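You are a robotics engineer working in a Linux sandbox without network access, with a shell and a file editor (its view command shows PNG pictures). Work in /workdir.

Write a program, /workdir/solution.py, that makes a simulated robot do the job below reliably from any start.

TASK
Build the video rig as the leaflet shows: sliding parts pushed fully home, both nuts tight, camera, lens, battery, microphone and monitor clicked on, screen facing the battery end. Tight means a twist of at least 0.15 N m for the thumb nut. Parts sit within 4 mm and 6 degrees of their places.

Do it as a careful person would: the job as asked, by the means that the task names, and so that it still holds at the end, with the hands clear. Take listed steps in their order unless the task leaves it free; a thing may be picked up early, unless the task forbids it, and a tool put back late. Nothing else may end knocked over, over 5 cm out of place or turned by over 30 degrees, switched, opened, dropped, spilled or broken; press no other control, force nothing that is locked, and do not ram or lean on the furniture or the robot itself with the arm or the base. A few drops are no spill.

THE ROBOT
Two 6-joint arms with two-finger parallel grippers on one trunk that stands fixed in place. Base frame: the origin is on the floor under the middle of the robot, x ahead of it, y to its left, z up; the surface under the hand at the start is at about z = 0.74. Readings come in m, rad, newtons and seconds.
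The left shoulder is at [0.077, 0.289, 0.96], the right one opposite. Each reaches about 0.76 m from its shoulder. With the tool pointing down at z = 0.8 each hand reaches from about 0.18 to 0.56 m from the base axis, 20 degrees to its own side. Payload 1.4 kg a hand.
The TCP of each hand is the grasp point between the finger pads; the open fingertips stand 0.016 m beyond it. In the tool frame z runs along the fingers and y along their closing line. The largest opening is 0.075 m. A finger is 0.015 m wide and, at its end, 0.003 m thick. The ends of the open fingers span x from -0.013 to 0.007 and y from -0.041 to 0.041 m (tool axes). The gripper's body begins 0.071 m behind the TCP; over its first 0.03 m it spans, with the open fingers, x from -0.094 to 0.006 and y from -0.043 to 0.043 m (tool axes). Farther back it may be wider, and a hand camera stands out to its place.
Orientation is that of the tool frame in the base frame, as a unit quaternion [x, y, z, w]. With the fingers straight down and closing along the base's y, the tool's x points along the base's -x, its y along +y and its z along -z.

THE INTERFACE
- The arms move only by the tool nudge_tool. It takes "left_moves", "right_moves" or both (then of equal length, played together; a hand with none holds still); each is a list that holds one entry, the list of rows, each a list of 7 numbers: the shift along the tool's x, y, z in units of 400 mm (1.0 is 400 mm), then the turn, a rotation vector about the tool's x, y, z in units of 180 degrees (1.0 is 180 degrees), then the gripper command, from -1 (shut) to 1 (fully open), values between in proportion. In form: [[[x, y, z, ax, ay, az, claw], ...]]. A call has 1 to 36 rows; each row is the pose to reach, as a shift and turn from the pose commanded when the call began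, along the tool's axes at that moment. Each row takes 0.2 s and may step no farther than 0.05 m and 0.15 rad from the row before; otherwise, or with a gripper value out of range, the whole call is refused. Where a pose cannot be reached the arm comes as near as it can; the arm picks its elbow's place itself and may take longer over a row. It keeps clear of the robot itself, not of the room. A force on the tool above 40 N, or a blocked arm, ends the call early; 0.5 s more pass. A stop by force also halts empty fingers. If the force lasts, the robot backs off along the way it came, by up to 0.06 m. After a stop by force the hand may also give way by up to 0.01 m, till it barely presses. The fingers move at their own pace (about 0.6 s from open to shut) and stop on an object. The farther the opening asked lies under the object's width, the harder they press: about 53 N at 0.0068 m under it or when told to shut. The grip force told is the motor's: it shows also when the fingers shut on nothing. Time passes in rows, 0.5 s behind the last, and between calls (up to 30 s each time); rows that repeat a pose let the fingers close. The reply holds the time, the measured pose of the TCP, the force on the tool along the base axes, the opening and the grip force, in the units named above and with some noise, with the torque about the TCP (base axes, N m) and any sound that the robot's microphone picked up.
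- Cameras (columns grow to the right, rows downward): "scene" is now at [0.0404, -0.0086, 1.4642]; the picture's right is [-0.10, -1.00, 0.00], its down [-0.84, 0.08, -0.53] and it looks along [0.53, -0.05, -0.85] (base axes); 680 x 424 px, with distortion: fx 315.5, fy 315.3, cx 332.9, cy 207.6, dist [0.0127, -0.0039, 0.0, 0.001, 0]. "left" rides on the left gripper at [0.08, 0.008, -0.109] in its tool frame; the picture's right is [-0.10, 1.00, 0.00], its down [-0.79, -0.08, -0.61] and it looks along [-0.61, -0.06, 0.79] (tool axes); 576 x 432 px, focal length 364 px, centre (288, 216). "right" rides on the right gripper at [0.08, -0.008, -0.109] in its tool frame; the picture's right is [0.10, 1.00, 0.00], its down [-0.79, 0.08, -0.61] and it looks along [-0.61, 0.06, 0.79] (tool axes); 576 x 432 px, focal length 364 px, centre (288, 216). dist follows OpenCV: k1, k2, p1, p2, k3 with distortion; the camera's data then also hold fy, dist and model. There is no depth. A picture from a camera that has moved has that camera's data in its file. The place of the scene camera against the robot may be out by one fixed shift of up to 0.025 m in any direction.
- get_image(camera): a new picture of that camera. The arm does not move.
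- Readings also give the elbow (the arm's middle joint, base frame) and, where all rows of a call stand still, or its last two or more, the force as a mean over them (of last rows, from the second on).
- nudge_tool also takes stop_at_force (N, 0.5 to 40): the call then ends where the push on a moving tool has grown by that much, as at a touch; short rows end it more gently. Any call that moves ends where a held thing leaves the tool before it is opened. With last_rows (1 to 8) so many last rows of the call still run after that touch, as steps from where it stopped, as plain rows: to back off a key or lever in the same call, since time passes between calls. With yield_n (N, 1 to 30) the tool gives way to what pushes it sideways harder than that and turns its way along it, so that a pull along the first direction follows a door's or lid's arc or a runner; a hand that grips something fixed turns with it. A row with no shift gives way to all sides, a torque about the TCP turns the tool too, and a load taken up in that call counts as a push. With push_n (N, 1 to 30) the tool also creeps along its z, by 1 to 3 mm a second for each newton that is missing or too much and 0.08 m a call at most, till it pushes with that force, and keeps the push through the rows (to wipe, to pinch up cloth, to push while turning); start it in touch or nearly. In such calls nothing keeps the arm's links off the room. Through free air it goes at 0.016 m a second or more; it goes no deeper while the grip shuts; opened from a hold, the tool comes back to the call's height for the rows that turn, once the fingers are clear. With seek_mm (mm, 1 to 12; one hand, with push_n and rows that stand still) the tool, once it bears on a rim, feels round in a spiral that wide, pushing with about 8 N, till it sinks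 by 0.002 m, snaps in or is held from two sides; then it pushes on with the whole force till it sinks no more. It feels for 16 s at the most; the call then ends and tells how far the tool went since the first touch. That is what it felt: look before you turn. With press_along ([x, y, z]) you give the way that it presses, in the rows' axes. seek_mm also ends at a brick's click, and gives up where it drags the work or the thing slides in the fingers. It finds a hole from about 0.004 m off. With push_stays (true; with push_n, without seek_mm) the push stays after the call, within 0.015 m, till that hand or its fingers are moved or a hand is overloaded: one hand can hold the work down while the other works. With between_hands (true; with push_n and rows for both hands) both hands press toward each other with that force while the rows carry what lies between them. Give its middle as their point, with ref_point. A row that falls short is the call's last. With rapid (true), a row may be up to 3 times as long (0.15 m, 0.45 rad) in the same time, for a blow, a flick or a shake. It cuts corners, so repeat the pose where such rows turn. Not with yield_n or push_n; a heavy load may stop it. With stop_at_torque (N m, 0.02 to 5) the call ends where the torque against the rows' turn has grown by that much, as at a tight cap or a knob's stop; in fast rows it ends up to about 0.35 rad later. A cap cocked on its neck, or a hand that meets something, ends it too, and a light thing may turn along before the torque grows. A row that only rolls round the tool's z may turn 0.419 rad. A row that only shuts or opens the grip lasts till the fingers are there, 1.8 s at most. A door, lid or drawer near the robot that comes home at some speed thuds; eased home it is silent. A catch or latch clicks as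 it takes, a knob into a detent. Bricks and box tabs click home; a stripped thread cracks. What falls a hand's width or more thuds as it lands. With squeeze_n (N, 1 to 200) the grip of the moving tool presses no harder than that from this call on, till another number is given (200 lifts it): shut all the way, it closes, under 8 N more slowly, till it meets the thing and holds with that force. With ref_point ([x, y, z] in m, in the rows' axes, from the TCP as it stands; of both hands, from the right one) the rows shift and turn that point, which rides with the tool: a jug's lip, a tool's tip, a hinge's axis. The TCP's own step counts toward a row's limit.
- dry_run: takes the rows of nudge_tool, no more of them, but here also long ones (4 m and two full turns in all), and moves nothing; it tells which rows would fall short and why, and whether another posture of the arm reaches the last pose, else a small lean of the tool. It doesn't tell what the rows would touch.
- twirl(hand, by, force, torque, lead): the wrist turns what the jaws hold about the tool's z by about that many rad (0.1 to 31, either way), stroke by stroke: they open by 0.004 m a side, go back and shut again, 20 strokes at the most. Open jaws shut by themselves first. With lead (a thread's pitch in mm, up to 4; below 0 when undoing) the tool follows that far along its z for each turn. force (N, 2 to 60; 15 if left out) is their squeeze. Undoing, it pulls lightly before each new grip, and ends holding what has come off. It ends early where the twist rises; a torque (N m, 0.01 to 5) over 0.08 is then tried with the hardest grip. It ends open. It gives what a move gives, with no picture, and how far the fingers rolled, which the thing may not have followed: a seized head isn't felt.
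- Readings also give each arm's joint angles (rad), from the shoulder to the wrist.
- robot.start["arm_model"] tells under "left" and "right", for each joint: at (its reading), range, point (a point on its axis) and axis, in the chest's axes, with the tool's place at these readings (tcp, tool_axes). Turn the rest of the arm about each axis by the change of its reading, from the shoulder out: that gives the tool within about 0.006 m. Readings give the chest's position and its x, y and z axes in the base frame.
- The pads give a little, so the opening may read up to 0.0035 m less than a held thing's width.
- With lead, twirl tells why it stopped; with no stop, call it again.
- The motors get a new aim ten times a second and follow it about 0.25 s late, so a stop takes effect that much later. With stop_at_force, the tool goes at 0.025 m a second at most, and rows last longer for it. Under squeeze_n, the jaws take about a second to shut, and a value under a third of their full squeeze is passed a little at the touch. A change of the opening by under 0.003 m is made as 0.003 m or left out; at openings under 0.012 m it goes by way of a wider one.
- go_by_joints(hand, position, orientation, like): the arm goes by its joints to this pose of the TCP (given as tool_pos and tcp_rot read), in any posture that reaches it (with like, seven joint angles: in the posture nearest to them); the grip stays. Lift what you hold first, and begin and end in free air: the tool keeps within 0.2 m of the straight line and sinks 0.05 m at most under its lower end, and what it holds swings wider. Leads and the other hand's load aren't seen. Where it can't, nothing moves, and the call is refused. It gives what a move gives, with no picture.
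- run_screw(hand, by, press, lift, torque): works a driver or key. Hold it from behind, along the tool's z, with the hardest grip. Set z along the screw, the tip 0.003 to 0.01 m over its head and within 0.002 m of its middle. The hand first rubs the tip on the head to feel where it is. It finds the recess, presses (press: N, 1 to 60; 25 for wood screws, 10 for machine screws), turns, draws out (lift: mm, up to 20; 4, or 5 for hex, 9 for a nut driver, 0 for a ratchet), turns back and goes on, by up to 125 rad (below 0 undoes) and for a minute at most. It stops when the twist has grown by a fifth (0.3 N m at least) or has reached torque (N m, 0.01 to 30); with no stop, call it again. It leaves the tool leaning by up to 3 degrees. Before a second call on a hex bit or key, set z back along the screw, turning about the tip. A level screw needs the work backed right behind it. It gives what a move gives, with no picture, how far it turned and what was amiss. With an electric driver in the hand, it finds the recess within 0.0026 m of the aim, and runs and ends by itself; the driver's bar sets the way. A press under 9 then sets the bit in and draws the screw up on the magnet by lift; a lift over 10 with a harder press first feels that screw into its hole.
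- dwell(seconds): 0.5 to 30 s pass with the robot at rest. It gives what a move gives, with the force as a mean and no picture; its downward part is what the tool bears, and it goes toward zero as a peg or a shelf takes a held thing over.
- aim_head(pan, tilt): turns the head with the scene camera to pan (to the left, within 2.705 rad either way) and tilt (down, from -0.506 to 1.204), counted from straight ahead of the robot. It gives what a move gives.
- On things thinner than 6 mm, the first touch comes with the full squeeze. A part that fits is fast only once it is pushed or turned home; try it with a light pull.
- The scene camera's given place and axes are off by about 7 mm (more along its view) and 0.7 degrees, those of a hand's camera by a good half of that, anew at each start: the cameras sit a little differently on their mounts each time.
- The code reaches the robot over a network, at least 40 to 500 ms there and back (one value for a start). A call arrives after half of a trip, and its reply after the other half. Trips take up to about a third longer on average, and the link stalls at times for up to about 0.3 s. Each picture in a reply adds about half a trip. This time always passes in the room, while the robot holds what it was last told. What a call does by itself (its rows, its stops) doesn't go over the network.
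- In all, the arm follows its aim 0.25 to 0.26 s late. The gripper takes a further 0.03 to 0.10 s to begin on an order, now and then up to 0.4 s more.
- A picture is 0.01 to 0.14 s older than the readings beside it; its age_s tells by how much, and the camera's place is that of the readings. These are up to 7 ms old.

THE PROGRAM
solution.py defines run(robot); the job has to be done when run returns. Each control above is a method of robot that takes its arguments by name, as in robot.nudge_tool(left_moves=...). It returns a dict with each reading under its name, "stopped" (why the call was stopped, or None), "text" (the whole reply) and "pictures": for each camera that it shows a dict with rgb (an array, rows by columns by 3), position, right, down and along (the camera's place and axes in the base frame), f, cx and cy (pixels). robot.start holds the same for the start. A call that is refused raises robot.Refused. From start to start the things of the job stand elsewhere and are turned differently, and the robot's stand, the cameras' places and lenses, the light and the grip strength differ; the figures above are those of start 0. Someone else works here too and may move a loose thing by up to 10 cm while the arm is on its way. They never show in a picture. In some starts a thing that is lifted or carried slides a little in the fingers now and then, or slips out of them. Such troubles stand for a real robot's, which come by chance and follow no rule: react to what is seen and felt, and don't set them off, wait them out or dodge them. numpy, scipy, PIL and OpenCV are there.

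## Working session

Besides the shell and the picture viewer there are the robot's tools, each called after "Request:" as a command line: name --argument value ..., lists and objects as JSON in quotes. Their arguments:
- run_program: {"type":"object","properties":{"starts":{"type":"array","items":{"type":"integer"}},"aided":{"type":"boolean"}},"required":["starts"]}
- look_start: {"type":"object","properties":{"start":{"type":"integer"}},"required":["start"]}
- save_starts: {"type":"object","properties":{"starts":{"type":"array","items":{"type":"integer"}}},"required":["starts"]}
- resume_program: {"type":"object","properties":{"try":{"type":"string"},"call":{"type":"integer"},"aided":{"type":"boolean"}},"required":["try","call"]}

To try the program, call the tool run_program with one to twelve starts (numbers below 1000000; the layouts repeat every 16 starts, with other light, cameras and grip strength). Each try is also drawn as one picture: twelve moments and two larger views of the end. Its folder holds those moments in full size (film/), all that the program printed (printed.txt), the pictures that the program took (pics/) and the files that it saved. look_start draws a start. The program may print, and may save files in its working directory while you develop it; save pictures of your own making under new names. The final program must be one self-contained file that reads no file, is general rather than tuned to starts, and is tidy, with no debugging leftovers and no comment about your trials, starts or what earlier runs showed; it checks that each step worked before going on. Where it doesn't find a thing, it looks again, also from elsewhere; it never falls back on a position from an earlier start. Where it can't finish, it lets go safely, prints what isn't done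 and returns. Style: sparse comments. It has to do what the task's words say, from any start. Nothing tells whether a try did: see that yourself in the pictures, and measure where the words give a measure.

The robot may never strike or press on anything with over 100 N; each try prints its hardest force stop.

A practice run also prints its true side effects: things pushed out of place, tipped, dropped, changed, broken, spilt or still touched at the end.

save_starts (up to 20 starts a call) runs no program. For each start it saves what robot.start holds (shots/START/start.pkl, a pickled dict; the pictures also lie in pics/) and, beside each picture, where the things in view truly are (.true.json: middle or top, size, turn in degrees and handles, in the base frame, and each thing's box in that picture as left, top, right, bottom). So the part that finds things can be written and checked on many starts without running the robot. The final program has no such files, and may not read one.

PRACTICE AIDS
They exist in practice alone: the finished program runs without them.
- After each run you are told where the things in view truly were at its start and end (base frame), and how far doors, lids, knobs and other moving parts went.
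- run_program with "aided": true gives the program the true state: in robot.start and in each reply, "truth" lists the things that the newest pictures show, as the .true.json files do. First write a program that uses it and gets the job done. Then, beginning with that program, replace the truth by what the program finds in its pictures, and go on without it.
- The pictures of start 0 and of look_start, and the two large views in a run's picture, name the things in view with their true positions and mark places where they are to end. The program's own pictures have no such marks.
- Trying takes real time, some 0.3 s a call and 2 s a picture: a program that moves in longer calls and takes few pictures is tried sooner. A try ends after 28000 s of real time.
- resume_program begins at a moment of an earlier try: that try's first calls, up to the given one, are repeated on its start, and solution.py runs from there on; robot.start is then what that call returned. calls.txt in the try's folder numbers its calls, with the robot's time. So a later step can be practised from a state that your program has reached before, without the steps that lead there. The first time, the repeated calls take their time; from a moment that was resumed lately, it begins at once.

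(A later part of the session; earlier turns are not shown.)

```bash
cd /workdir/dev; cat skills.py; cat space.py; cat shapes.py | head -30
```

```text
from plan import *

WEIGHT = dict(rod=1.7, focus=1.7, camera=5.7, lens=2.3, matte=2.2, battery=2.0, filter=0.7, plate=2.5, nut=0.3, mic=1.6,
              monitor=2.0)


def spiral(width):
    r = width * np.sqrt(np.linspace(0, 1, int(width / 0.0003)))
    return np.column_stack([r * np.cos(2400 * r), r * np.sin(2400 * r), 0 * r])


class Handler(Planner):
    """Picks things up and puts them down."""

    def away(self, arm, T, way, load=None):
        """A tool pose moved along the way until the hand and its load are clear of everything."""
        bodies, best, most = self.bodies(arm.held), shift(*0.03 * way) @ T, -np.inf
        for distance in (0.035, 0.045, 0.06, 0.075, 0.09, 0.11):
            M = shift(*distance * way) @ T
            M = arm.eased(M) if load is None else M
            q, room = arm.solve(M)
            if room < 0:
                break
            free = min(self.clearance(arm, q, bodies, opening, load) for opening in (None, 0.004))
            if free > 0.011:
                return M
            if free + 0.03 * distance > most:
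                best, most = M, free + 0.03 * distance
        return best

    def inspect(self, arm, thing):
        """Where a lying thing is as this hand sees it."""
        match = self.match(arm.view(), thing, 0.005, 0.08)
        if match.quality < 0.45:
            match = max(match, self.match(match.view, thing, 0.012, 0.2), key=lambda m: m.quality)
        dbg('  see', thing.name, f'{match.quality:.2f} {match.shown:.2f}', twist_between(thing.M, match.place) * 1000, [round(float(preference(match.view, thing.model, match.M, turned(thing.model, match.M, R), self.bodies(thing, view=match.view))), 3) for R in TWINS.get(thing.name, [])]); match.quality < 0.5 and shot(match.view, [(thing.model, match.M)] + self.bodies(thing, view=match.view))
        if match.score * match.colours < 0.32 or match.quality < 0.24 or match.shown < 0.2:
            raise Missing(thing)
        R = self.best_twin(thing, [match], 0.048 if thing.name == 'battery' else 0.02)
        if R is not None:
            self.lay(thing, turned(thing.model, match.place, R))
            raise Trouble(f'the {thing.name} lies the other way round')
        if gap(match.place, thing.M)[0] > 0.008:
            self.lay(thing, match.place)
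        thing.carrier.add(match)
        adjust(self.arms, self.spots)
        for other in self.things:
            if other.loose and other is not thing and not other.trusted and self.gone(other, [match.view]):
                raise Missing(other)
        return match.place

    def check_hold(self, arm, view):
        """Measures how the held thing sits in the fingers. Only a clearly different and better fit counts as a slip."""
        thing, A, others = arm.held, adjoint(inv(arm.seat)), self.bodies(arm.held, view=view)
        leeways = ((1, 12), (3, 30), (7, 30)) if thing.name == 'nut' else ((1, 12), (3, 70), (7, 250))
        tight, *loose = (Match(view, thing.model, inv(arm.mount) @ arm.seat,
                               A @ np.diag(np.array([slide, 0.6, slide, 8, turn, 8]) / 1000) ** 2 @ A.T, others)
                         for slide, turn in leeways)
        best = max(loose, key=lambda m: m.score * m.colours)
        dbg('  hold', thing.name, *(f'{m.score:.2f}/{m.colours:.2f}' for m in (tight, *loose)), tight.n, twist_between(inv(arm.seat), inv(arm.mount @ tight.M)) * 1000); tight.score < 0.5 and shot(view, [(thing.model, tight.M)])
        thing.offset = arm.mount @ tight.M
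        if best.score * best.colours > tight.score * tight.colours + 0.05:
            if np.percentile(np.abs(best.edges.offsets(tight.M)[0] - best.edges.offsets(best.M)[0]), 95) > 2.5:
                dbg('  SLIP', twist_between(inv(arm.seat), inv(arm.mount @ best.M)) * 1000); shot(view, [(thing.model, best.M)])
                thing.offset = arm.seat = arm.mount @ best.M

    def take_hold(self, arm, thing, grasp):
        """Shuts the fingers on a thing that lies, and returns its pose as this hand saw it."""
        arm.opening, arm.grasp, arm.in_step, T = grasp.opening, grasp, False, thing.M @ grasp.entry
        back = inv(T) @ self.away(arm, T, -T[:3, 2])
        self.travel(arm, T @ back, True)
        for _ in range(3):
            T = self.inspect(arm, thing) @ grasp.entry
            distance, angle = gap(arm.tool, arm.eased(T @ back))
            arm.slide(arm.eased(T @ back), shake=distance > 0.006 or angle > 0.06)
            if distance < 0.006 and angle < 0.06:
                break
        if grasp.opening - grasp.width < 0.008:
            # With so little room, the fingertips are lined up right before the thing.
            points = apply(inv(grasp.entry), thing.model.skin)
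            before = shift(z=points[np.abs(points[:, 0]) < 0.012, 2].min() - 0.021)
            arm.settle(T @ before)
            T = self.inspect(arm, thing) @ grasp.entry
            arm.settle(T @ before, 0.0006, 0.016 * Z)
            arm.slide(T @ before @ shift(z=0.014), 0.003, True)
        arm.settle(T)
        if gap(arm.tool, T)[0] > 0.008:
            raise Trouble(f'the hand does not get to the {thing.name}')
        off = (inv(T) @ arm.tool)[:3, 3]
        arm.grip(0)
        dbg('  grip', thing.name, round(arm.width * 1000, 1), grasp.width * 1000, off * 1000)
        if not -0.005 < arm.width - grasp.width < 0.003:
            if grasp.skewed and arm.width > grasp.width:
                T = self.draw_nearer(arm, thing, T)
            self.let_go(arm, grasp.opening)
            arm.slide(arm.eased(T @ back))
            raise Trouble(f'the grip on the {thing.name} failed')
        arm.seat = inv(grasp.G @ shift(off[0], 0, off[2]))
        return T @ inv(grasp.entry)

    def draw_nearer(self, arm, thing, T):
        """Draws a thing that is wedged askew in the fingers toward the arm, and returns the new tool pose."""
        toward = root(arm.side) - thing.centre
        for way in sorted(((M - thing.M)[:3, 3] for M, _ in self.towings(thing)), key=lambda way: -way @ toward):
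            if way @ toward > 0 and self.in_the_way(arm, thing, shift(*way) @ T, arm.grasp) == []:
                self.lay(thing, shift(*way) @ thing.M)
                arm.slide(shift(*way) @ T, 0.005, True)
                dbg('  drawn', way * 1000, arm.width * 1000, twist_between(arm.goal, arm.tool) * 1000)
                break
        return arm.goal

    def pick(self, arm, thing, grasp):
        T, swivels = self.take_hold(arm, thing, grasp) @ grasp.entry, grasp.skewed and thing.name == 'filter'
        if swivels:
            arm.seat = arm.seat @ grasp.G @ inv(grasp.entry)
        arm.held, arm.origin = thing, thing.M
        self.lift(arm, T)
        if swivels:
            self.swivel(arm)

    def lift(self, arm, T):
        thing = arm.held
        thing.ride(arm, arm.seat)
        arm.load = WEIGHT[thing.name], apply(thing.offset, thing.model.centre)
        arm.slide(self.away(arm, T, Z, skin_balls(thing.model, thing.offset)), 0.01, True)
        arm.glance = arm.view()
        self.check_hold(arm, arm.glance)

    def swivel(self, arm):
        """Stands the filter on the table between the loosened fingers, and tilts the hand around it."""
        thing, G = arm.held, arm.grasp.G
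        self.set_on(arm, self.best_place(arm, self.placements(thing, outline([]), [np.eye(4)]), G))
        T = thing.M @ G
        try:
            arm.lean(arm.tool, 0 * Z, 0 * Z, 3)
            arm.grip(0.013)
            arm.slide(T, 0.004, True)
            arm.correct(0.0015)
        finally:
            x, _, z, _, tilt, _ = twist_between(T, arm.tool)
            dbg('  swivel', twist_between(T, arm.tool) * 1000)
            arm.seat = thing.offset = inv(G @ pose(ry(tilt), (x, 0, z)))
            arm.grip(0)
        if abs(arm.width - arm.grasp.width) > 0.003:
            raise Trouble('the grip on the filter failed')
        self.lift(arm, T)

    def let_go(self, arm, opening):
        arm.held = arm.load = None
        with contextlib.suppress(Trouble):
            arm.lean(arm.tool, 0 * Z, 0 * Z, 3)
        arm.grip(opening, squeeze_n=200)

    def best_place(self, arm, places, *grips):
        """The cheapest of these places for the held thing that leaves the hand room, also in other grips."""
        T = np.array([[M @ G for G in (inv(arm.held.offset), *grips)] for M, _ in places])
        hand = hand_shape(arm.side, round(1000 * arm.grasp.opening))
        costs = np.array([cost + strain(arm, P).max() + 300 * max(-table_distance(placed(P[0], hand)), 0)
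                          for P, (_, cost) in zip(T, places)])
        for k in np.argsort(costs + 0.3 * RNG.random(len(costs)))[:np.isfinite(costs).sum()]:
            if all(self.in_the_way(arm, arm.held, P, arm.grasp) == [] for P in T[k]):
                return places[k][0]
        raise Trouble(f'there is no place for the {arm.held.name}')

    def set_on(self, arm, M):
        """Lowers the held thing into this pose until it bears there."""
        thing = arm.held
        thing.visited.append(M)
        self.travel(arm, self.away(arm, M @ inv(thing.offset), Z, skin_balls(thing.model, thing.offset)), True)
        self.check_hold(arm, arm.view())
        T = M @ inv(thing.offset)
        arm.slide(shift(z=(arm.goal - T)[2, 3]) @ T)
        arm.slide(shift(z=0.003) @ T, 0.01, True)
        centre = apply(thing.offset, thing.model.centre)
        arm.lean(T, -(3 + WEIGHT[thing.name]) * Z, centre, 4, 0.5)
        if (thing.M - M)[2, 3] > 0.012 and thing.name == 'filter':
            arm.lean(arm.tool, -3 * Z, centre, 3, 0.5, [shift(*p) @ arm.tool for p in spiral(0.008)])
            arm.lean(T, -4 * Z, centre, 8, 0.5)
        dbg('  down', twist_between(M, thing.M) * 1000)
        if (thing.M - M)[2, 3] > 0.012:
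            arm.origin = None
            raise Trouble(f'the {thing.name} does not get down')

    def put_down(self, arm, M):
        thing = arm.held
        self.set_on(arm, M)
        self.lay(thing, shift(z=(M - thing.M)[2, 3]) @ thing.M)
        self.let_go(arm, arm.grasp.opening)
        arm.slide(self.away(arm, arm.tool, -arm.tool[:3, 2]), 0.01)
        self.inspect(arm, thing)

    def tow(self, arm, thing, grasp, M):
        way = (M - thing.M)[:3, 3]
        self.take_hold(arm, thing, grasp)
        try:
            arm.slide(shift(*way) @ arm.goal, 0.005, True)
        finally:
            self.lay(thing, arm.tool @ arm.seat)
            self.let_go(arm, grasp.opening)
        arm.slide(self.away(arm, arm.tool, -arm.tool[:3, 2]), 0.01)
        self.inspect(arm, thing)

    def carry_out(self, leg, finish=None):
        """Picks the leg's thing up, and puts it down or hands it to finish."""
        dbg(leg.thing.name, leg.arm.side, round(leg.cost, 1), leg.place is not None and leg.place[:3, 3] * 1000, round(np.degrees(np.arccos(-(leg.thing.M @ leg.grasp.G)[2, 2].round(6)))))
        leg.thing.failed.append((leg.arm.side, leg.grasp.G.tobytes()))
        if leg.grasp.tows:
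            self.tow(leg.arm, leg.thing, leg.grasp, leg.place)
        else:
            self.pick(leg.arm, leg.thing, leg.grasp)
            finish(leg.arm) if leg.place is None else self.put_down(leg.arm, leg.place)
        leg.thing.failed.pop()

    def set_free(self, arm):
        """After a trouble: gets the hand into free air, and puts down what it still holds."""
        thing = arm.held
        if thing:
            with contextlib.suppress(Trouble):
                arm.send([arm.aim] * 3)
            if arm.width < max(arm.grasp.width - 0.008, 0.003):
                dbg('  LOST', thing.name, thing.centre * 1000, arm.width)
                self.lay(thing, thing.M)
                arm.held, arm.load, thing.astray = None, None, True
        load = skin_balls(thing.model, thing.offset) if arm.held else None
        arm.goal = arm.tool
        with contextlib.suppress(Trouble):
            arm.slide(self.away(arm, arm.tool, Z if arm.held else unit(Z - arm.tool[:3, 2]), load), 0.01)
        if arm.held:
            self.check_hold(arm, arm.view())
            places = [(arm.origin, 0)] * (arm.origin is not None) + self.placements(thing, outline(lanes(self.site)))
            self.put_down(arm, self.best_place(arm, places))
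import functools
from hand import *

# Sections of a finger in mm: z, back edge, front edge, thickness.
FINGER = np.array([(16, -3, 0, 3), (8, -10.5, 7.7, 3.3), (0, -18, 7.7, 4), (-15, -31, 7.7, 6.5), (-34, -50, 8, 14),
                   (-48, -94, 8, 20), (-66, -94, 8.5, 24)])
STAND = Model([box((-50, 150), pm(440), (780, 842), 'grey'), box((-50, 75), pm(65), (842, 1400), 'black')], 0.05)


@functools.cache
def hand_shape(side, opening):
    """Balls (x, y, z, radius) over the hand's surface, for an opening in mm."""
    balls = []
    for z in (16, 12, 8, 3, -3, -9, -15, -24, -34, -41, -48, -57, -66):
        back, front, thick = (np.interp(-z, -FINGER[:, 0], FINGER[:, k]) for k in (1, 2, 3))
        for x in np.linspace(back, front, int((front - back) / (5 if z > -20 else 14)) + 2):
            balls += [(x, s * (opening / 2 + t), z, 0) for s in (1, -1) for t in (0, thick)]
    balls += [(x, y, -80, 13) for x in np.linspace(-81, -5, 5) for y in np.linspace(-32, 32, 5)]
    balls += [(-44, 0, z, 33) for z in (-110, -135, -160, -185)] + [(x, 0, -122, 14) for x in (0, 20, 40, 60)]
    balls += [(x, 6 * SIDE[side] + y, z, 14) for x, z in ((78, -131), (96, -115), (92, -135), (82, -114))
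              for y in (-12, 12)]
    return np.array(balls) / 1000


def link_balls(side, q):
    """Balls over the forearm, the wrist and the motor that stands out from it."""
    _, p, axes = chain(side, q)
    t = np.linspace(0, 1, 7)[:, None]
    centres = [p[2] + t * (p[3] - p[2]), p[3] + t[3::3] * (p[4] - p[3]), p[4] + t[3:] * 0.085 * SIDE[side] * axes[4]]
    return np.column_stack([np.vstack(centres), [0.042] * 9 + [0.035] * 4])


def placed(M, balls):
    return np.column_stack([apply(M, balls[:, :3]), balls[:, 3]])


def skin_balls(model, M):
    return np.column_stack([apply(M, model.skin), np.zeros(len(model.skin))])


def stand_distance(balls):
    """To the robot's own slab, shoulders and pole, with the margin that it keeps from them."""
    x, y, z, r = balls.T
    slab = np.array([x - 0.165, np.abs(y) - 0.46, z - 0.857])
    slab = np.linalg.norm(np.maximum(slab, 0), axis=0) + np.minimum(slab.max(0), 0)
    shoulders = np.maximum(np.hypot(x - 0.06, np.abs(y) - 0.3) - np.where(z > 0.92, 0.057, 0.037), z - 1.01)
    return (np.minimum(np.minimum(slab, shoulders), np.maximum(x - 0.09, np.abs(y) - 0.08)) - r).min()


def leaflet_distance(balls, foot):
    x, y, z = ((balls[:, :3] - foot[:3, 3]) @ foot[:3, :3]).T
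    return (np.maximum(np.maximum(0.4 * z - 0.92 * x, np.abs(y) - 0.23), z - 0.3) - balls[:, 3]).min()


def arm_distance(balls, others):
    others = others[others[:, 3] > 0]
    return (np.linalg.norm(balls[:, None, :3] - others[:, :3], axis=2) - balls[:, 3:] - others[:, 3]).min() - 0.015


def table_distance(balls):
    return (balls[:, 2] - balls[:, 3]).min() - TABLE


def body_distance(balls, bodies, enough=0.03):
    for model, M in bodies:
        p = (balls[:, :3] - M[:3, 3]) @ M[:3, :3]
        near = (np.abs(p - model.centre) - model.size / 2).max(1) - balls[:, 3] < enough
        if near.any():
            enough = min(enough, (model.distance(p[near]) - balls[near, 3]).min())
    return enough
import numpy as np
from kin import *

CLASSES = ('table', 'dark', 'light', 'red', 'orange', 'yellow', 'wood', 'blue', 'screen', 'other', 'unseen')
# Each paint's colour when lit from above, and the classes that its pixels may fall in.
COLOURS = {
    'table': ((150, 185, 150), 'table'), 'black': ((66, 68, 66), 'dark'), 'dark': ((95, 98, 95), 'dark'),
    'grey': ((115, 118, 115), 'dark'), 'hole': ((25, 27, 25), 'dark'), 'glass': ((55, 80, 80), 'dark'),
    'steel': ((170, 178, 172), 'dark light'), 'white': ((245, 250, 246), 'light'),
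    'brass': ((215, 195, 75), 'yellow wood orange'), 'yellow': ((250, 238, 78), 'yellow'),
    'red': ((225, 68, 50), 'red'), 'dark red': ((100, 20, 14), 'red orange dark'),
    'orange': ((255, 162, 88), 'orange'), 'blue': ((85, 135, 205), 'blue'), 'wood': ((212, 188, 128), 'wood'),
    'screen': ((145, 192, 215), 'screen light'), 'tint': ((80, 95, 75), 'dark wood other'),
    'silver': ((235, 240, 236), 'light dark'), 'open': ((200, 240, 200), ' '.join(CLASSES))}
PAINT = list(COLOURS)
RGB = np.array([COLOURS[c][0] for c in PAINT], float)
AGREES = np.array([[k in COLOURS[c][1].split() for k in CLASSES] for c in PAINT], np.float32)
# Seen from low down, the white metal mirrors the dark room.
AGREES[:, -1] = AGREES[PAINT.index('white'), CLASSES.index('dark')] = 0.6


def box(x, y, z, colour, round=0.0):
    return dict(span=np.array([x, y, z], float).T / 1000, axis=-1, colour=colour, round=round / 1000, flat=0)


def cyl(axis, along, centre, dia, colour, round=0.0):
    spans = [(c - dia / 2, c + dia / 2) for c in centre]
    spans.insert(axis, along)
    return dict(box(*spans, colour, round), axis=axis)
```

```bash
cd /workdir/dev; cat motion.py; cat plan.py
```

```text
import itertools
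from world import *

SURVEY = np.array([(0.35, -0.14, 2.03, 1.3, 1.21, 0.48), (0.72, 0.67, 0.83, 1.43, 1.98, -1.57),
                   (0.12, -0.06, 1.78, 1.27, 2.0, -1.41), (0.1, 0.58, 0.89, 1.38, 1.6, -1.7),
                   (-0.64, 0.37, 1.39, 1.28, 1.58, -1.69), (-0.89, 0.37, 1.39, 1.28, 1.58, -1.69),
                   (-0.35, 0.58, 0.89, 1.38, 1.54, 1.7), (-0.11, 0.37, 1.39, 1.28, 1.56, 1.69)])
PARK = np.array([-0.9, -0.1, 1.7, 1.4, PI / 2, 0])
RAISE = np.array([0, -1, 0.2, 0.3, 0, 0])


def bezier(points, t):
    points = np.repeat(np.array(points)[:, None], len(t), 1)
    while len(points) > 1:
        points = points[:-1] + t[:, None] * np.diff(points, axis=0)
    return points[0]


def paced(arm, points):
    """Joint angles along a curve, a row apart, easing in and out."""
    qs = bezier(points, np.linspace(0, 1, 25))
    tips = np.array([arm.at(q)[:3, 3] for q in qs])
    rows = np.maximum(np.linalg.norm(np.diff(tips, axis=0), axis=1) / 0.03, np.abs(np.diff(qs, axis=0)).max(1) / 0.1)
    rows = np.r_[0, np.cumsum(rows + 1e-9)]
    t = np.linspace(0, 1, int(rows[-1]) + 3)[1:]
    t -= 0.6 * np.sin(2 * PI * t) / (2 * PI)
    return bezier(points, np.interp(t * rows[-1], rows, np.linspace(0, 1, 25)))


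class Mover(World):
    """Moves the arms through free air, and looks around."""

    def other(self, arm):
        return self.arms[1 - self.arms.index(arm)]

    def clearance(self, arm, q, bodies, opening=None, load=None, table=True):
        """How far the arm and its load, given as balls in the tool frame, stay from everything."""
        M, balls, other = arm.at(q), arm.balls(q, opening), self.other(arm)
        rooms = [stand_distance(placed(fk(arm.side, q - arm.error_at(q)) @ inv(M), balls))]
        if load is not None:
            balls = np.vstack([balls, placed(M, load)])
            rooms.append(stand_distance(balls) + 0.012)
        if other.busy:
            rooms.append(arm_distance(balls, other.balls(other.q)))
        return min(*rooms, table_distance(balls) if table else 1, leaflet_distance(balls, self.leaflet),
                   body_distance(balls, bodies))

    def route(self, arm, start, end):
        bodies = self.bodies(arm.held)
        load = skin_balls(arm.held.model, arm.held.offset)[::2] if arm.held else None
        ends = [(arm.at(q)[:3, 3], self.clearance(arm, q, bodies, load=load)) for q in (start, end)]
        lifts = sorted(itertools.product((0, 0.12, 0.25, 0.45, 0.7), repeat=2), key=lambda h: sum(h) + max(h))
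        best, most = None, -0.012
        for k in range(150):
            vias = np.array([start, end]) + np.outer(lifts[k % 25], RAISE)
            vias += RNG.normal(size=(2, 6)) * 0.06 * (k // 25)
            vias = np.clip(vias, Q_MIN + 0.1, np.maximum(Q_MAX - 0.1, [start, end]))
            qs, worst = paced(arm, [start, vias[0], vias[0], vias[1], vias[1], end]), 0
            for q in RNG.permutation(qs):
                tip = arm.at(q)[:3, 3]
                wanted = min(0.025, *(room - 0.003 + 0.15 * np.linalg.norm(tip - p) for p, room in ends))
                worst = min(worst, self.clearance(arm, q, bodies, load=load) - wanted)
                if worst <= most:
                    break
            if worst == 0:
                return qs
            if worst > most:
                best, most = qs, worst
        if best is None:
            raise Trouble(f'no free way for the {arm.side} arm')
        return best

    def move(self, arm, q, shake=False):
        arm.get_in_step()
        arm.bias = np.zeros(6)
        arm.play([*self.route(arm, arm.q, q), *(arm.shaken(q) if shake else [])])
        arm.goal, arm.parked = arm.at(q), False

    def park(self, arm):
        if not arm.parked and not arm.busy:
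            self.move(arm, PARK + arm.error_at(PARK))
            arm.parked = True

    def travel(self, arm, M, shake=False):
        q, room = arm.solve(M)
        if room < -0.02:
            raise Trouble(f'the {arm.side} arm cannot reach')
        self.park(self.other(arm))
        self.move(arm, q, shake)

    def sweep(self, arm, poses):
        """Pictures from high above the table, with the readings that belong to them."""
        self.park(self.other(arm))
        shots = []
        for q in poses:
            self.move(arm, q + arm.error_at(q))
            shots.append((arm.picture(), arm.read, arm.width))
            arm.opening = 0
        return shots

    def look_from(self, arm, poses):
        arm.opening = 0
        return [HandView(arm, *shot) for shot in self.sweep(arm, poses)]

    def look_everywhere(self):
        poses = SURVEY + RNG.uniform(-1, 1, SURVEY.shape) * [0.2, 0.05, 0.05, 0.1, 0.2, 0.25]
        return [view for arm in self.arms for view in self.look_from(arm, poses)]

    def look_around(self, centre, count=3):
        """Views that between them show the table around a point more than once."""
        points = np.r_[centre[:2], TABLE + 0.02] + RNG.normal(size=(150, 3)) * [0.08, 0.08, 0]
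        options, seen, chosen = [], np.zeros(len(points)), []
        for arm in self.arms:
            for q in RNG.uniform((-1, -0.3, 0.8, 1.1, 1.2, -1.8), (1.1, 0.8, 2.2, 1.43, 1.95, 1.8), (500, 6)):
                T = arm.at(q + arm.error_at(q))
                P = apply(inv(T @ arm.mount), points)
                if T[2, 3] > TABLE + 0.15 and P[:, 2].min() > 0.05:
                    uv = arm.bare.project(P)
                    shown = arm.bare.inside(uv, 25) & (arm.bare.block_depth(uv) > 1)
                    options.append((arm, q, shown / np.maximum(np.linalg.norm(P, axis=1), 0.33)))
        while options and len(chosen) < count:
            arm, q, shown = options.pop(np.argmax([o[2] @ 0.7 ** seen - 40 * sum(
                np.abs(o[1] - q).max() < 0.6 or o[0] is not arm for arm, q in chosen) for o in options]))
            if self.clearance(arm, q + arm.error_at(q), self.bodies()) > 0.028:
                chosen.append((arm, q))
                seen += shown
        return [view for arm, q in chosen for view in self.look_from(arm, [q])]

    def search(self, thing):
        """Finds a thing that has left its place, and whatever else has moved around there."""
        views, centre, thing.astray = [], thing.centre, False
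        for attempt in range(4):
            views += self.look_everywhere() if attempt % 2 else self.look_around(centre)
            lost = {t: t.carrier for t in self.things if t.loose and t is not thing and self.gone(t, views)}
            lost[thing] = thing.carrier
            for t in lost:
                t.carrier = None
            for t, spot in lost.items():
                found = self.find(t, views, spot)
                t.carrier = t.carrier or spot
                t.trusted = gap(t.M, spot.M)[0] < 0.008
                dbg('  found' if found else '  not found', t.name, t.centre * 1000, 'was', apply(spot.M, t.model.centre) * 1000, t.M[2, :3])
            if found:
                break
        candidates.cache_clear()
        if thing.elusive and not found:
            raise Hopeless(f'the {thing.name} is nowhere to be seen')
        thing.elusive = not found

    def survey(self):
        views = []
        for arm in self.arms:
            shots = self.sweep(arm, SURVEY)
            first = [(self.robot.start['pictures'][arm.side], None, self.robot.start[arm.side + '_gripper_width'])]
            arm.mount = find_mount(arm.side, [(View(p), width) for p, _, width in first + shots[:2]], arm.mount)
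            views += [HandView(arm, *shot) for shot in shots]
            arm.bare = views[-1]
        rough = self.calibrate(views)
        self.things = [Thing(name) for name in KINDS]
        found = self.take_stock(views)
        self.spots = [spot for spot in self.spots if spot not in rough]
        adjust(self.arms, self.spots)
        for _ in range(2):
            if not found:
                views += self.look_everywhere()
                found = self.take_stock(views)
        self.map_table(views)
        candidates.cache_clear()
        if not found:
            raise Trouble('not found: ' + ', '.join(t.name for t in self.things if not t.carrier))
import collections
from scipy.spatial import cKDTree
from grasps import *

# The stances in which parts are put down, where not only upright.
STEADY = {'camera': [0, 1, 2, 3, 4], 'monitor': [0, 1, 2, 3], 'battery': [0, 1, 2, 3, 4], 'mic': [1, 2, 3],
          'nut': [0, 2]}
LIFT = 0.035
GRID = np.stack(np.meshgrid(np.arange(0.21, 0.56, 0.01), np.arange(-0.56, 0.6, 0.01)), -1).reshape(-1, 2)
# How far these points of the table lie outside the zone that each hand reaches well.
REMOTE = np.array([np.maximum(np.abs(np.hypot(*(GRID - root(side)[:2]).T) - 0.34) - 0.09, 0) for side in SIDE])
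Leg = collections.namedtuple('Leg', 'cost thing arm grasp place', defaults=[None] * 3)


def outline(bodies):
    """Points that cover the bodies as seen from above."""
    points = np.vstack([apply(M, model.skin)[:, :2] for model, M in bodies] + [np.full((1, 2), 9)])
    return np.unique(np.round(points / 0.006), axis=0) * 0.006


def built(B, steps=STEPS):
    return [(MODELS['base'], B)] + [(MODELS[s.name], B @ s.place) for s in steps]


def lanes(B, steps=STEPS):
    """The rig with the room that its sliding parts need."""
    return built(B) + [(MODELS[s.name], B @ s.at(depth)) for s in steps if s.way is X
                       for depth in np.arange(-0.015, s.depth, 0.02)]


def strain(arm, poses, least=0.03):
    """A cost for tool poses that grows toward the end of the arm's reach."""
    room = arm.solve(poses)[1]
    return np.where(room > least, 6 * np.maximum(0.15 - room, 0) + 5 * (room < 0.03), np.inf)


def fitting_cost(arm, B, step, grasps, least):
    """What it costs to put the part on with each grasp, for one or many poses of the base."""
    cost = np.full(B.shape[:-2] + (len(grasps),), np.inf)
    for k, g in enumerate(grasps):
        if g.turn is not None:
            poses = [shift(z=0.008) @ step.at(-0.015), step.place @ step.twist]
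            cost[..., k] = strain(arm, B[..., None, :, :] @ (np.array(poses) @ g.turn @ g.G), least).max(-1)
    return cost


class Planner(Mover):
    """Chooses grasps, and places where a part is put down to be gripped anew."""

    def placements(self, thing, keep_out, stances=None):
        """Poses in which the part could be put down, with what they cost."""
        cradled = thing.name in ('rod', 'filter')
        found = [(M, 0.5) for M in self.slots(thing) * (cradled and not stances)]
        taken = cKDTree(np.vstack([outline(self.bodies(thing)), keep_out]))
        free, spots = np.minimum(taken.query(GRID)[0], self.margin(GRID) - 0.01), []
        for remote, count in ((REMOTE[0], 4), (REMOTE[1], 8), (REMOTE.max(0), 15)):
            worth = np.minimum(free - thing.model.radius, 0.05) - 0.5 * remote + 0.01 * free
            worth[(free < 0.03) | (remote > 0.15)] = -1
            while len(spots) < count and worth.max() > -1:
                spots.append(GRID[worth.argmax()])
                worth[np.linalg.norm(GRID - spots[-1], axis=1) < (0.08 if count < 15 else 0.04)] = -1
        tried = [sum(np.hypot(*p - M[:2, 3]) < 0.06 for M in thing.visited) for p in spots]
        stances = stances or [STANCES[thing.name][k] for k in STEADY.get(thing.name, [0])]
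        for S, yaw in itertools.product(stances, np.arange(16) * PI / 8):
            shape = thin(outline([(thing.model, pose(rz(yaw)) @ S)])[:-1], 60)
            points = np.reshape(spots, (-1, 1, 2)) + shape
            room = np.minimum(taken.query(points)[0], self.margin(points)).min(1, initial=1)
            found += [(on_table(*p, yaw) @ S, 2 * cradled + 8 * max(0.05 - r, 0) + visits)
                      for p, r, visits in zip(spots, room, tried) if r > 0.018]
        return found

    def towings(self, thing):
        """Poses to which the part could be drawn over the table."""
        found = []
        for R in TWELVE * thing.portable:
            for distance in (0.02, 0.04, 0.06, 0.08):
                M = shift(*distance * R[0]) @ thing.M
                balls = skin_balls(thing.model, M)
                if body_distance(balls, self.bodies(thing)) < 0.01:
                    break
                found += [(M, 1 - 10 * distance)] * int(self.margin(balls[:, :2]).min() > 0.01)
        return found

    def touched(self, balls, thing):
        return [t for t in self.things if t is not thing and body_distance(balls, [(t.model, t.M)]) < (
            -0.0005 if t.name == thing.name + ' rest' else 0.004)]

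    def in_the_way(self, arm, thing, T, grasp, rig=(), margin=0.002):
        """The things that keep the open hand from this pose, or None if the robot or the rig to come does."""
        poses = np.array([T, T @ shift(z=-0.02), T @ shift(z=-0.045), shift(z=LIFT) @ T])
        (qs, room), opening = arm.solve(poses), grasp.opening
        if room.min() < 0 or min(self.clearance(arm, q, [], opening, table=False) for q in qs) < margin:
            return None
        eye, balls = (poses[2] @ arm.mount)[:3, 3], np.vstack([arm.balls(q, opening) for q in qs])
        if STAND.cast(eye, apply(T, [(0, 0, 0.01)]) - 0.005 * X - eye)[0][0] < 1 or body_distance(balls, rig) < 0.015:
            return None
        hand, own = hand_shape(arm.side, round(1000 * opening)), [(thing.model, inv(grasp.entry))]
        for back in (0.045, 0.065, 0.085):
            if body_distance(placed(shift(z=-back), hand), own) < 0.011:
                balls = np.vstack([balls, placed(T @ shift(z=-back - 0.02), hand)])
        return self.touched(balls, thing)

    def in_the_lane(self, arm, thing, step, grasp):
        """The things that keep the hand from putting the part on, or None if the arm or the rig does."""
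        poses = self.site @ np.array([step.at(depth) for depth in np.linspace(step.held, -0.015, 5)])
        qs, rig = arm.solve(poses @ grasp.turn @ grasp.G)[0], built(self.site, STEPS[:STEPS.index(step)])
        if min(self.clearance(arm, q, rig, grasp.width + more) for q in qs[::4] for more in (-0.004, 0.006)) < 0.0005:
            return None
        if step.name == 'lens' and not self.brace_for(arm, qs[0], self.site):
            return None
        if step is not self.step:
            return []
        balls = np.vstack([arm.balls(q, grasp.opening) for q in qs] + [skin_balls(thing.model, M) for M in poses])
        return [t for t in self.touched(balls, thing) if t.loose]

    def brace_for(self, arm, q, B):
        """A tool pose in which the other arm can hold the base down while this one pushes from these joint angles."""
        other, rig = self.other(arm), built(B, STEPS[:5])
        poses = B @ np.array([g.G for g in BRACES])
        costs = np.maximum(strain(other, poses), strain(other, poses @ shift(z=-0.05))) + [g.cost for g in BRACES]
        # The robot keeps the commanded poses apart, and these lie far beyond the soft arms.
        pushing = np.vstack([arm.balls(q + arm.yield_to(q, force * B[:3, 0], 0 * Z), 0.06) for force in (0, 20, 40)])
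        best, least = None, np.inf
        for k in np.argsort(costs):
            if costs[k] >= least:
                break
            joints = other.solve(shift(z=0.005) @ poses[k])[0]
            balls, pressing = (other.balls(joints + other.yield_to(joints, -force * Z, 0.016 * Z), 0.001)
                               for force in (0, 25))
            room = min(min(arm_distance(b, pushing), stand_distance(b) + 0.01) for b in (balls, pressing))
            free = min(body_distance(balls, rig + [(t.model, t.M) for t in self.things if t.loose and arm.held]),
                       table_distance(balls) - 0.008, leaflet_distance(balls, self.leaflet) - 0.015)
            if room > 0.012 and free > 0.002 and costs[k] + 30 * max(0.05 - room, 0) < least:
                best, least = BRACES[k], costs[k] + 30 * max(0.05 - room, 0)
        return best

    def plan(self, thing, step, keep_out, waiting=()):
        """The first leg of a part's cheapest way onto the rig. If other things wait for it, it is only put aside."""
        options = [(arm, g) for arm in self.arms for g in usable(thing.name, arm.side)]
        tows = np.array([g.tows for _, g in options])
        nearby = [(thing.M, np.inf)] + (self.towings(thing) if tows.any() else [])
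        places, putting = (np.array(a) for a in zip(*nearby, *self.placements(thing, keep_out)))
        gripping, fitting = [], []
        for arm in self.arms:
            grasps = usable(thing.name, arm.side)
            T, cost = places[:, None] @ np.array([g.G for g in grasps]), np.array([g.cost for g in grasps])
            T[0] = thing.M @ np.array([g.entry for g in grasps])
            low = np.zeros(T.shape[:2])
            for k, g in enumerate(grasps):
                balls = hand_shape(arm.side, round(1000 * g.opening))
                rows, index = np.unique(T[:, k, 2].round(5), axis=0, return_inverse=True)
                low[:, k] = ((rows[:, :3] @ balls[:, :3].T - balls[:, 3] * 1.4).min(1) + rows[:, 3])[index]
            wrist, tilt = T[..., 2, 3] - T[..., 2, :3] @ HAND - TABLE, 1 + T[..., 2, 2]
            ok = (low > TABLE + 0.0012) & (tilt < 0.8) & (wrist > 0.11)
            c = np.where(ok, 0.8 * tilt + 4 * np.maximum(tilt - 0.5, 0) + 100 * np.maximum(0.135 - wrist, 0), np.inf)
            c[ok] += np.maximum(strain(arm, T[ok], 0), strain(arm, shift(z=LIFT) @ T[ok], 0))
            gripping.append(c + cost / 2)
            fitting.append(fitting_cost(arm, self.site, step, grasps, 0) + cost / 2)
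        gripping, fitting = np.hstack(gripping), np.hstack(fitting)
        failures = np.array([1.5 * thing.failed.count((arm.side, g.G.tobytes())) for arm, g in options])
        gripping[0] += failures
        square = failures + [np.inf if g.skewed or g.tows else 0 for _, g in options]
        putting = np.where((np.arange(len(places)) < len(nearby))[:, None] == tows, 1 + putting[:, None], np.inf)
        checked, anywhere, rig = {}, False, built(self.site, STEPS[:STEPS.index(step)]) * (step is not self.step)
        while True:
            to_go, legs = fitting, []
            for _ in range(4):
                onward = gripping + square + to_go
                through = gripping + putting + onward.min(1)[:, None]
                legs.append((through.min(0), through.argmin(0), onward.argmin(1)))
                to_go = np.minimum(fitting, legs[-1][0])
            total = gripping[0] + (legs[-1][0] if waiting else to_go)
            k = total.argmin()
            if not np.isfinite(total[k]):
                if not waiting or anywhere:
                    return Leg(np.inf, thing)
                # There may be more room later, so any place will do for now.
                anywhere, fitting = True, np.full(len(options), 10.0)
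                checked.update({(-1, k): [] for k in range(len(options))})
                continue
            path = [(0, k)]
            for cost, place, pick in legs[::-1]:
                if cost[k] < fitting[k] or waiting and len(path) == 1:
                    path += [(place[k], k), (place[k], pick[place[k]])]
                    k = path[-1][1]
            for p, k in [leg for leg in path + [(-1, k)] if leg not in checked]:
                arm, g = options[k]
                costs, tight = fitting if p < 0 else gripping[p], 0
                if p < 0:
                    found = self.in_the_lane(arm, thing, step, g)
                else:
                    grip = arm, thing, places[p] @ (g.G if p else g.entry), g, rig if p or not waiting else ()
                    found = self.in_the_way(*grip, 0.018 if p else 0.01)
                    for margin, extra in ((0.002, 3), (-0.005, 9)):
                        if found is None and p < len(nearby):
                            found, tight = self.in_the_way(*grip, margin), extra
                checked[p, k] = found
                if found != [] or tight:
                    loose = found is not None and all(p <= 0 and t.portable and t not in waiting for t in found)
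                    costs[k] += 4 * len(found) + tight if loose else np.inf
                    break
            else:
                self.path = [(p, *options[k], places[p]) for p, k in path]
                (arm, g), found = options[path[0][1]], checked[path[0]] or checked[-1, path[-1][1]]
                if not found:
                    return Leg(total.min(), thing, arm, g, places[path[1][0]] if len(path) > 1 else None)
                hand = placed(thing.M @ g.entry, hand_shape(arm.side, round(1000 * g.opening)))[:, :2]
                leg = self.put_aside(found[0], np.vstack([keep_out, hand]), (*waiting, thing))
                if leg.arm:
                    return leg._replace(cost=total.min())
                if checked[path[0]]:
                    gripping[path[0]] = np.inf
                else:
                    fitting[path[-1][1]] = np.inf

    def step_for(self, thing):
        return next(s for s in STEPS if s.name == thing.name and s not in self.done)

    def put_aside(self, thing, keep_out, waiting):
        return self.plan(thing, self.step_for(thing), np.vstack([keep_out, outline([(thing.model, thing.M)])]), waiting)
```

```bash
cd /workdir/dev; cat replay.py pic.py ed.py; sed -n 1,80p hand.py | grep -n "class HandView" -A22; grep -n "class HandView" -A22 arm.py; ls /workdir/runs | tail -15; ls /workdir/runs/049_start114 | head -30; grep -n "found\|LOST\|TROUBLE" /workdir/runs/049_start114/log.txt | tail -30
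```

```text
# replays the survey of recorded runs: python replay.py 049_start112 ...
import sys; sys.path.insert(0,'/workdir/dev')
from job import *
from sdata import Fake,errors,pickle,glob,time
from pic import pics
from PIL import Image
import json,kin; kin.LOG.append(open('/dev/null','w')); cv2.setNumThreads(1)
TR=pickle.load(open('/workdir/dev/truths16.pkl','rb'))
def load(f):
    p=json.load(open(f[:-4]+'.json')); p['rgb']=np.array(Image.open(f).convert('RGB')); return p
class S(Builder):
    def shot(s,arm,f,width=0.0):
        p=load(f); return p,ik_all(arm.side,picture_pose(p)@inv(s.m0[arm.side])),width
    def sweep(s,arm,poses):
        fs,s.files=s.files[:len(poses)],s.files[len(poses):]
        if len(fs)<len(poses) or any(arm.side not in f for f in fs): raise Trouble('no more')
        s.n+=1; return [s.shot(arm,f,0.075*(i==0 and s.n<3)) for i,f in enumerate(fs)]
    def find(s,t,views,last=None):
        ok=super().find(t,views,last); s.views=views
        s.sup[t.name]=round(float(sum(m.shown*(m.quality-.28) for m in s.matches(views,t))),2) if ok else -1
        return ok
def world(run):
    n=int(run.split('start')[1]); w=S(Fake(pickle.load(open(f'/workdir/shots/{n}/start.pkl','rb'))))
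    w.files,w.n,w.sup,w.m0=list(pics(run).values()),0,{},{a.side:a.mount for a in w.arms}; return w,n
if __name__=='__main__':
  for run in sys.argv[1:]:
    t0=time.time(); w,n=world(run)
    try: w.survey()
    except Trouble as e: print(e,end=' ')
    E=[e for e in errors(w,TR[n%16]).replace('s :','sR:').replace('d r:','dR:').split() if '/' not in e or int(e.split(':')[1].split('/')[0])>13 or int(e.split('/')[1])>8]
    print(n,n%16,'sweeps',w.n,round(time.time()-t0),*E,{k:v for k,v in w.sup.items() if v<0.6},flush=True)
import sys,glob,re
def pics(run):
    d=glob.glob(f'/workdir/runs/{run}')[0]
    calls=[int(l.split()[0]) for l in open(d+'/calls.txt') if 'get_image' in l]
    P=sorted((p for p in glob.glob(d+'/pics/*.png') if '/000_' not in p),key=lambda p:int(re.findall(r'(\d+)_\w+.png',p)[0]))
    return dict(zip(calls,P))
if __name__=='__main__':
    P=pics(sys.argv[1]); print(*[P[min(P,key=lambda k:abs(k-int(c)))] for c in sys.argv[2:]])
def sub(f,a,b,n=1):
    f='/workdir/dev/'+f; s=open(f).read(); assert s.count(a)>=1,(f,a); open(f,'w').write(s.replace(a,b,n))
def cut(f,a,b,new):
    f='/workdir/dev/'+f; s=open(f).read(); i=s.index(a); j=s.index(b,i+1) if b else len(s); open(f,'w').write(s[:i]+new+s[j:])
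233:class HandView(View):
234-    """A view whose pose follows the arm's calibration."""
235-
236-    def __init__(self, arm, picture, read, width):
237-        key = round(width / 0.002)
238-        if key not in arm.blocks:
239-            arm.blocks[key] = hand_depth(picture, arm.side, key * 0.002, arm.mount)
240-        super().__init__(picture, arm.blocks[key])
241-        self.arm, self.read, self.errors = arm, read, None
242-        self.up = self.pose[2, :3]
243-
244-    @property
245-    def pose(self):
246-        if self.errors is not self.arm.errors:
247-            self.errors = self.arm.errors
248-            self.known = self.arm.at(self.read + self.arm.error_at(self.read)) @ self.arm.mount
249-            self.up = self.known[2, :3]
250-        return self.known
048_start80
048_start93
048_start96
049_start108
049_start109
049_start110
049_start111
049_start112
049_start113
049_start114
049_start115
049_start116
049_start117
049_start118
049_start119
calls.txt
film
film.png
log.txt
ov000.jpg
ov001.jpg
ov002.jpg
ov003.jpg
ov004.jpg
ov005.jpg
ov006.jpg
ov007.jpg
ov008.jpg
ov009.jpg
ov010.jpg
ov011.jpg
ov012.jpg
ov013.jpg
ov014.jpg
ov015.jpg
ov016.jpg
ov017.jpg
ov018.jpg
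ov019.jpg
ov020.jpg
ov021.jpg
ov022.jpg
ov023.jpg
ov024.jpg
ov025.jpg
321:553 TROUBLE the right arm stopped in row 11 (right hand): the held thing left the tool; the commanded pose is now the measured one
322:554   LOST camera [ 524.7 -390.2  859.3] 0.0
323:562   found camera [ 524.8 -361.5  785.1] was [ 524.7 -390.2  785.1] [-1.  0.  0.]
517:838 TROUBLE the right arm stopped in row 1 (right hand): the held thing left the tool; the commanded pose is now the measured one
518:839   LOST plate [ 326.8 -111.3  904.4] 0.0
519:847   not found plate [ 326.8 -111.3  748.8] was [ 326.8 -111.3  748.8] [0. 0. 1.]
520:883   not found plate [ 326.8 -111.3  748.8] was [ 326.8 -111.3  748.8] [0. 0. 1.]
521:891   not found plate [ 326.8 -111.3  748.8] was [ 326.8 -111.3  748.8] [0. 0. 1.]
522:926   not found plate [ 326.8 -111.3  748.8] was [ 326.8 -111.3  748.8] [0. 0. 1.]
523:926 TROUBLE there is no way to take the plate
524:933   not found plate [ 326.8 -111.3  748.8] was [ 326.8 -111.3  748.8] [0. 0. 1.]
525:969   not found plate [ 326.8 -111.3  748.8] was [ 326.8 -111.3  748.8] [0. 0. 1.]
526:976   not found plate [ 326.8 -111.3  748.8] was [ 326.8 -111.3  748.8] [0. 0. 1.]
527:1011   not found plate [ 326.8 -111.3  748.8] was [ 326.8 -111.3  748.8] [0. 0. 1.]
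528:1011 TROUBLE the plate is nowhere to be seen
```

```bash
cd /workdir/dev; cat make.py; grep -n "def mark" -A12 *.py | head -30; grep -n "^STEPS" -A22 grasps.py; grep -n "class Step" -A22 grasps.py
```

```text
# make.py [debug] : writes /workdir/tmp/built.py (self-contained)
import re,sys,ast
debug=len(sys.argv)>1
HEAD='''"""Builds the video rig with both arms, guided by the hand cameras."""
import collections
import contextlib
import functools
import itertools
import re

import cv2
import numpy as np
from scipy.spatial import ConvexHull, cKDTree
from scipy.spatial.transform import Rotation as Rot
'''
PARTS=[('kin','Poses and kinematics'),('shapes','Shapes of the parts, in mm'),('models',None),('vision','Fitting models to pictures'),('hand','The hand as its camera sees it'),
('space','Distances'),('arm','One arm'),('detect','Finding things in a picture'),('world','What is known of the table'),('motion','Moving and looking around'),
('grasps','Grasps and the leaflet\'s steps'),('plan','Planning'),('skills','Picking and placing'),('ground','Making room'),('build','Fitting parts'),('job','The job')]
DEBUG="""np.set_printoptions(precision=1,suppress=True,linewidth=170)
CALLS=[0,0]
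def dbg(*a):
    with open('log.txt','a') as f: print(CALLS[0],*a,file=f)
def shot(view,bodies):
    bodies=[b for b in bodies if np.linalg.norm(b[1][:3,3])<0.4]
    im=cv2.resize((255*(view.rgb[...,::-1]/255)**0.55).astype(np.uint8),None,fx=2,fy=2,interpolation=cv2.INTER_CUBIC)
    for k,(m,M) in enumerate(bodies):
        e=Edges(view,m,M,[b for j,b in enumerate(bodies) if j!=k],5)
        if e.n<8: continue
        for uv,ww in zip(e.uv,e.match(M,0.8)[3]):
            x,y=np.rint((uv+0.5)*2-0.5).astype(int); im[y:y+2,x:x+2]=(0,255,0) if ww>0.4 else (255,0,255)
    cv2.imwrite(f'ov{CALLS[1]:03d}.jpg',im); dbg(f'    [ov{CALLS[1]}]'); CALLS[1]+=1
class Counted:
    def __init__(s,robot): s.r,s.start,s.Refused=robot,robot.start,robot.Refused
    def __getattr__(s,k):
        def g(**kw):
            r=getattr(s.r,k)(**kw); CALLS[0]+=1; return r
        return g
"""
out=HEAD
for name,title in PARTS:
    s=open(f'/workdir/dev/{name}.py').read()
    s=re.sub(r'(?m)^(import|from) .*\n','',s)
    if name=='kin':
        s=s[:s.index('LOG = []')]+DEBUG*debug+s[s.index('X, Y, Z'):]
    if debug: s=s.replace('self.mark(',"'DONE', max(a.reply['clock'] for a in self.arms), (").replace('Builder(robot)','Builder(Counted(robot))').replace("        print(f'Stopped","        dbg(__import__('traceback').format_exc())\n        print(f'Stopped")
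    else: s=''.join(l for l in s.splitlines(True) if 'dbg(' not in l and 'self.path =' not in l)
    out+='\n\n'+(f'# ---- {title}\n\n'+'\n'*s.strip().startswith(('def ','class ','@')) if title else '')+s.strip()+'\n'
open('/workdir/tmp/built.py','w').write(out)
tree=ast.parse(out)
loads={n.id for n in ast.walk(tree) if isinstance(n,ast.Name) and isinstance(n.ctx,ast.Load)}|{n.attr for n in ast.walk(tree) if isinstance(n,ast.Attribute) and isinstance(n.ctx,ast.Load)}
defs=[n.name for n in ast.walk(tree) if isinstance(n,(ast.FunctionDef,ast.ClassDef))]+[n.id for n in ast.walk(tree) if isinstance(n,ast.Name) and isinstance(n.ctx,ast.Store)]+[n.attr for n in ast.walk(tree) if isinstance(n,ast.Attribute) and isinstance(n.ctx,ast.Store)]
print('unused',sorted(set(defs)-loads))
top=[n.name for n in tree.body if isinstance(n,(ast.FunctionDef,ast.ClassDef))]+[m.id for n in tree.body if isinstance(n,ast.Assign) for t in n.targets for m in ast.walk(t) if isinstance(m,ast.Name)]
print('twice',{t for t in top if top.count(t)>1})
import builtins
args={n.arg for n in ast.walk(tree) if isinstance(n,ast.arg)}|{n.name for n in ast.walk(tree) if isinstance(n,ast.ExceptHandler)}
print('undefined',{n.id for n in ast.walk(tree) if isinstance(n,ast.Name)}-set(defs)-args-set(dir(builtins))-set(re.findall(r'\w+',HEAD)))
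for f in ast.walk(tree):
    if isinstance(f,ast.FunctionDef):
        st={n.id for n in ast.walk(f) if isinstance(n,ast.Name) and isinstance(n.ctx,ast.Store)}|{a.arg for a in f.args.args}
        u=st-{n.id for n in ast.walk(f) if isinstance(n,ast.Name) and isinstance(n.ctx,ast.Load)}-{'_','self'}
        if u: print('unused in',f.name,u)
print(len(out.splitlines()),'lines; over 120:',sum(len(l)>120 for l in out.splitlines()))
harness.py:53:def marks(cls):
harness.py-54-    t0=time.time()
harness.py:55:    def mark(w,tag):
harness.py-56-        save(w,f'{len(w.done):02d}{tag}'); return f'DONE {tag} real {time.time()-t0:.0f} cpu {time.process_time():.0f} mem {__import__("resource").getrusage(0).ru_maxrss>>10} sim {max(a.reply["clock"] for a in w.arms):.0f}'
harness.py-57-    cls.mark=mark
harness.py-58-def go(cls,robot,path=None):
harness.py-59-    import job,kin
harness.py-60-    marks(cls)
harness.py-61-    w=load(cls,robot,path) if path else begin(cls,robot)[0]
harness.py-62-    kin.STAMP.append(lambda: w.robot.n if w.robot else 0)
harness.py-63-    try:
harness.py-64-        try: w.build() if not path else w.carry_on()
harness.py-65-        except (job.Trouble,robot.Refused) as e: kin.dbg('STOPPED',e); print('Stopped',e)
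harness.py-66-        w.withdraw()
harness.py-67-    except Exception: kin.dbg('CRASH',traceback.format_exc()); print('CRASH'); save(w,'crash')
154:STEPS = [Step('rod', (-112.5, 30, 31.1), X, 65, (100, 0, 0), 'base', 11, 42),
155-         Step('rod', (-112.5, -30, 31.1), X, 65, (100, 0, 0), 'base', 11, 42),
156-         Step('focus', (-89.9, 0, 31.1), X, 135, (12.4, 0, 0), 'rod', 12, 115),
157-         Step('camera', (-32.5, 0, 47), -Z, 6.5, (0, 0, 0), 'base', 37),
158-         Step('lens', (-78.7, 0, 87), X, 8.8, (10, 0, 0), 'camera', 37),
159-         Step('matte', (-168.3, 0, 30.3), X, 60.2, (16, 0, 0), 'rod', 12),
160-         Step('battery', (43, 0, 46.7), -Z, 11.3, (0, 0, 0), 'base', 37),
161-         Step('filter', (-160.2, 0, 46.7), -Z, 79.5, (0, 0, 0), 'matte', 8),
162-         Step('plate', (-32.5, 0, 117.1), -Z, 17.5, (0, 0, 0), 'camera', 10),
163-         Step('nut', (-57.5, 0, 125.8), -Z, 8.8, (0, 0, 0), 'camera', 4, 2),
164-         Step('nut', (-7.5, 0, 125.8), -Z, 8.8, (0, 0, 0), 'camera', 4, 2),
165-         Step('mic', (-100.5, 0, 125.8), -Z, 8.8, (0, 0, 0), 'plate', 37),
166-         Step('monitor', (35.5, 0, 125.8), -Z, 8.8, (0, 0, 0), 'plate', 37)]
167-
168-
169-@functools.cache
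170-def rig_model(steps, base=True):
171-    """The parts of these steps in their places, as one model."""
172-    solids = SHAPES['base'] * base + [solid for step in steps for solid in step.solids]
173-    return Model(solids) if solids else None
141:class Step:
142-    """A part's place on the rig, the way it goes there, how far, its leading point and what takes it. In mm."""
143-
144-    def __init__(self, name, place, way, depth, lead, host, force, held=None):
145-        self.name, self.place, self.way, self.depth = name, shift(*np.array(place) / 1000), way, depth / 1000
146-        self.lead, self.host, self.force, self.held = np.array(lead) / 1000, host, force, (held or depth) / 1000
147-        self.caught, self.twist = (-np.inf, pose(rz(-1.2))) if name == 'nut' else (0.004, np.eye(4))
148-        self.solids, self.clicks, self.mouth = at(SHAPES[name], *place), force > 20, apply(self.at(0), self.lead)
149-
150-    def at(self, depth):
151-        return shift(*self.way * (depth - self.depth)) @ self.place
152-
153-
154-STEPS = [Step('rod', (-112.5, 30, 31.1), X, 65, (100, 0, 0), 'base', 11, 42),
155-         Step('rod', (-112.5, -30, 31.1), X, 65, (100, 0, 0), 'base', 11, 42),
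156-         Step('focus', (-89.9, 0, 31.1), X, 135, (12.4, 0, 0), 'rod', 12, 115),
157-         Step('camera', (-32.5, 0, 47), -Z, 6.5, (0, 0, 0), 'base', 37),
158-         Step('lens', (-78.7, 0, 87), X, 8.8, (10, 0, 0), 'camera', 37),
159-         Step('matte', (-168.3, 0, 30.3), X, 60.2, (16, 0, 0), 'rod', 12),
160-         Step('battery', (43, 0, 46.7), -Z, 11.3, (0, 0, 0), 'base', 37),
161-         Step('filter', (-160.2, 0, 46.7), -Z, 79.5, (0, 0, 0), 'matte', 8),
162-         Step('plate', (-32.5, 0, 117.1), -Z, 17.5, (0, 0, 0), 'camera', 10),
163-         Step('nut', (-57.5, 0, 125.8), -Z, 8.8, (0, 0, 0), 'camera', 4, 2),
```

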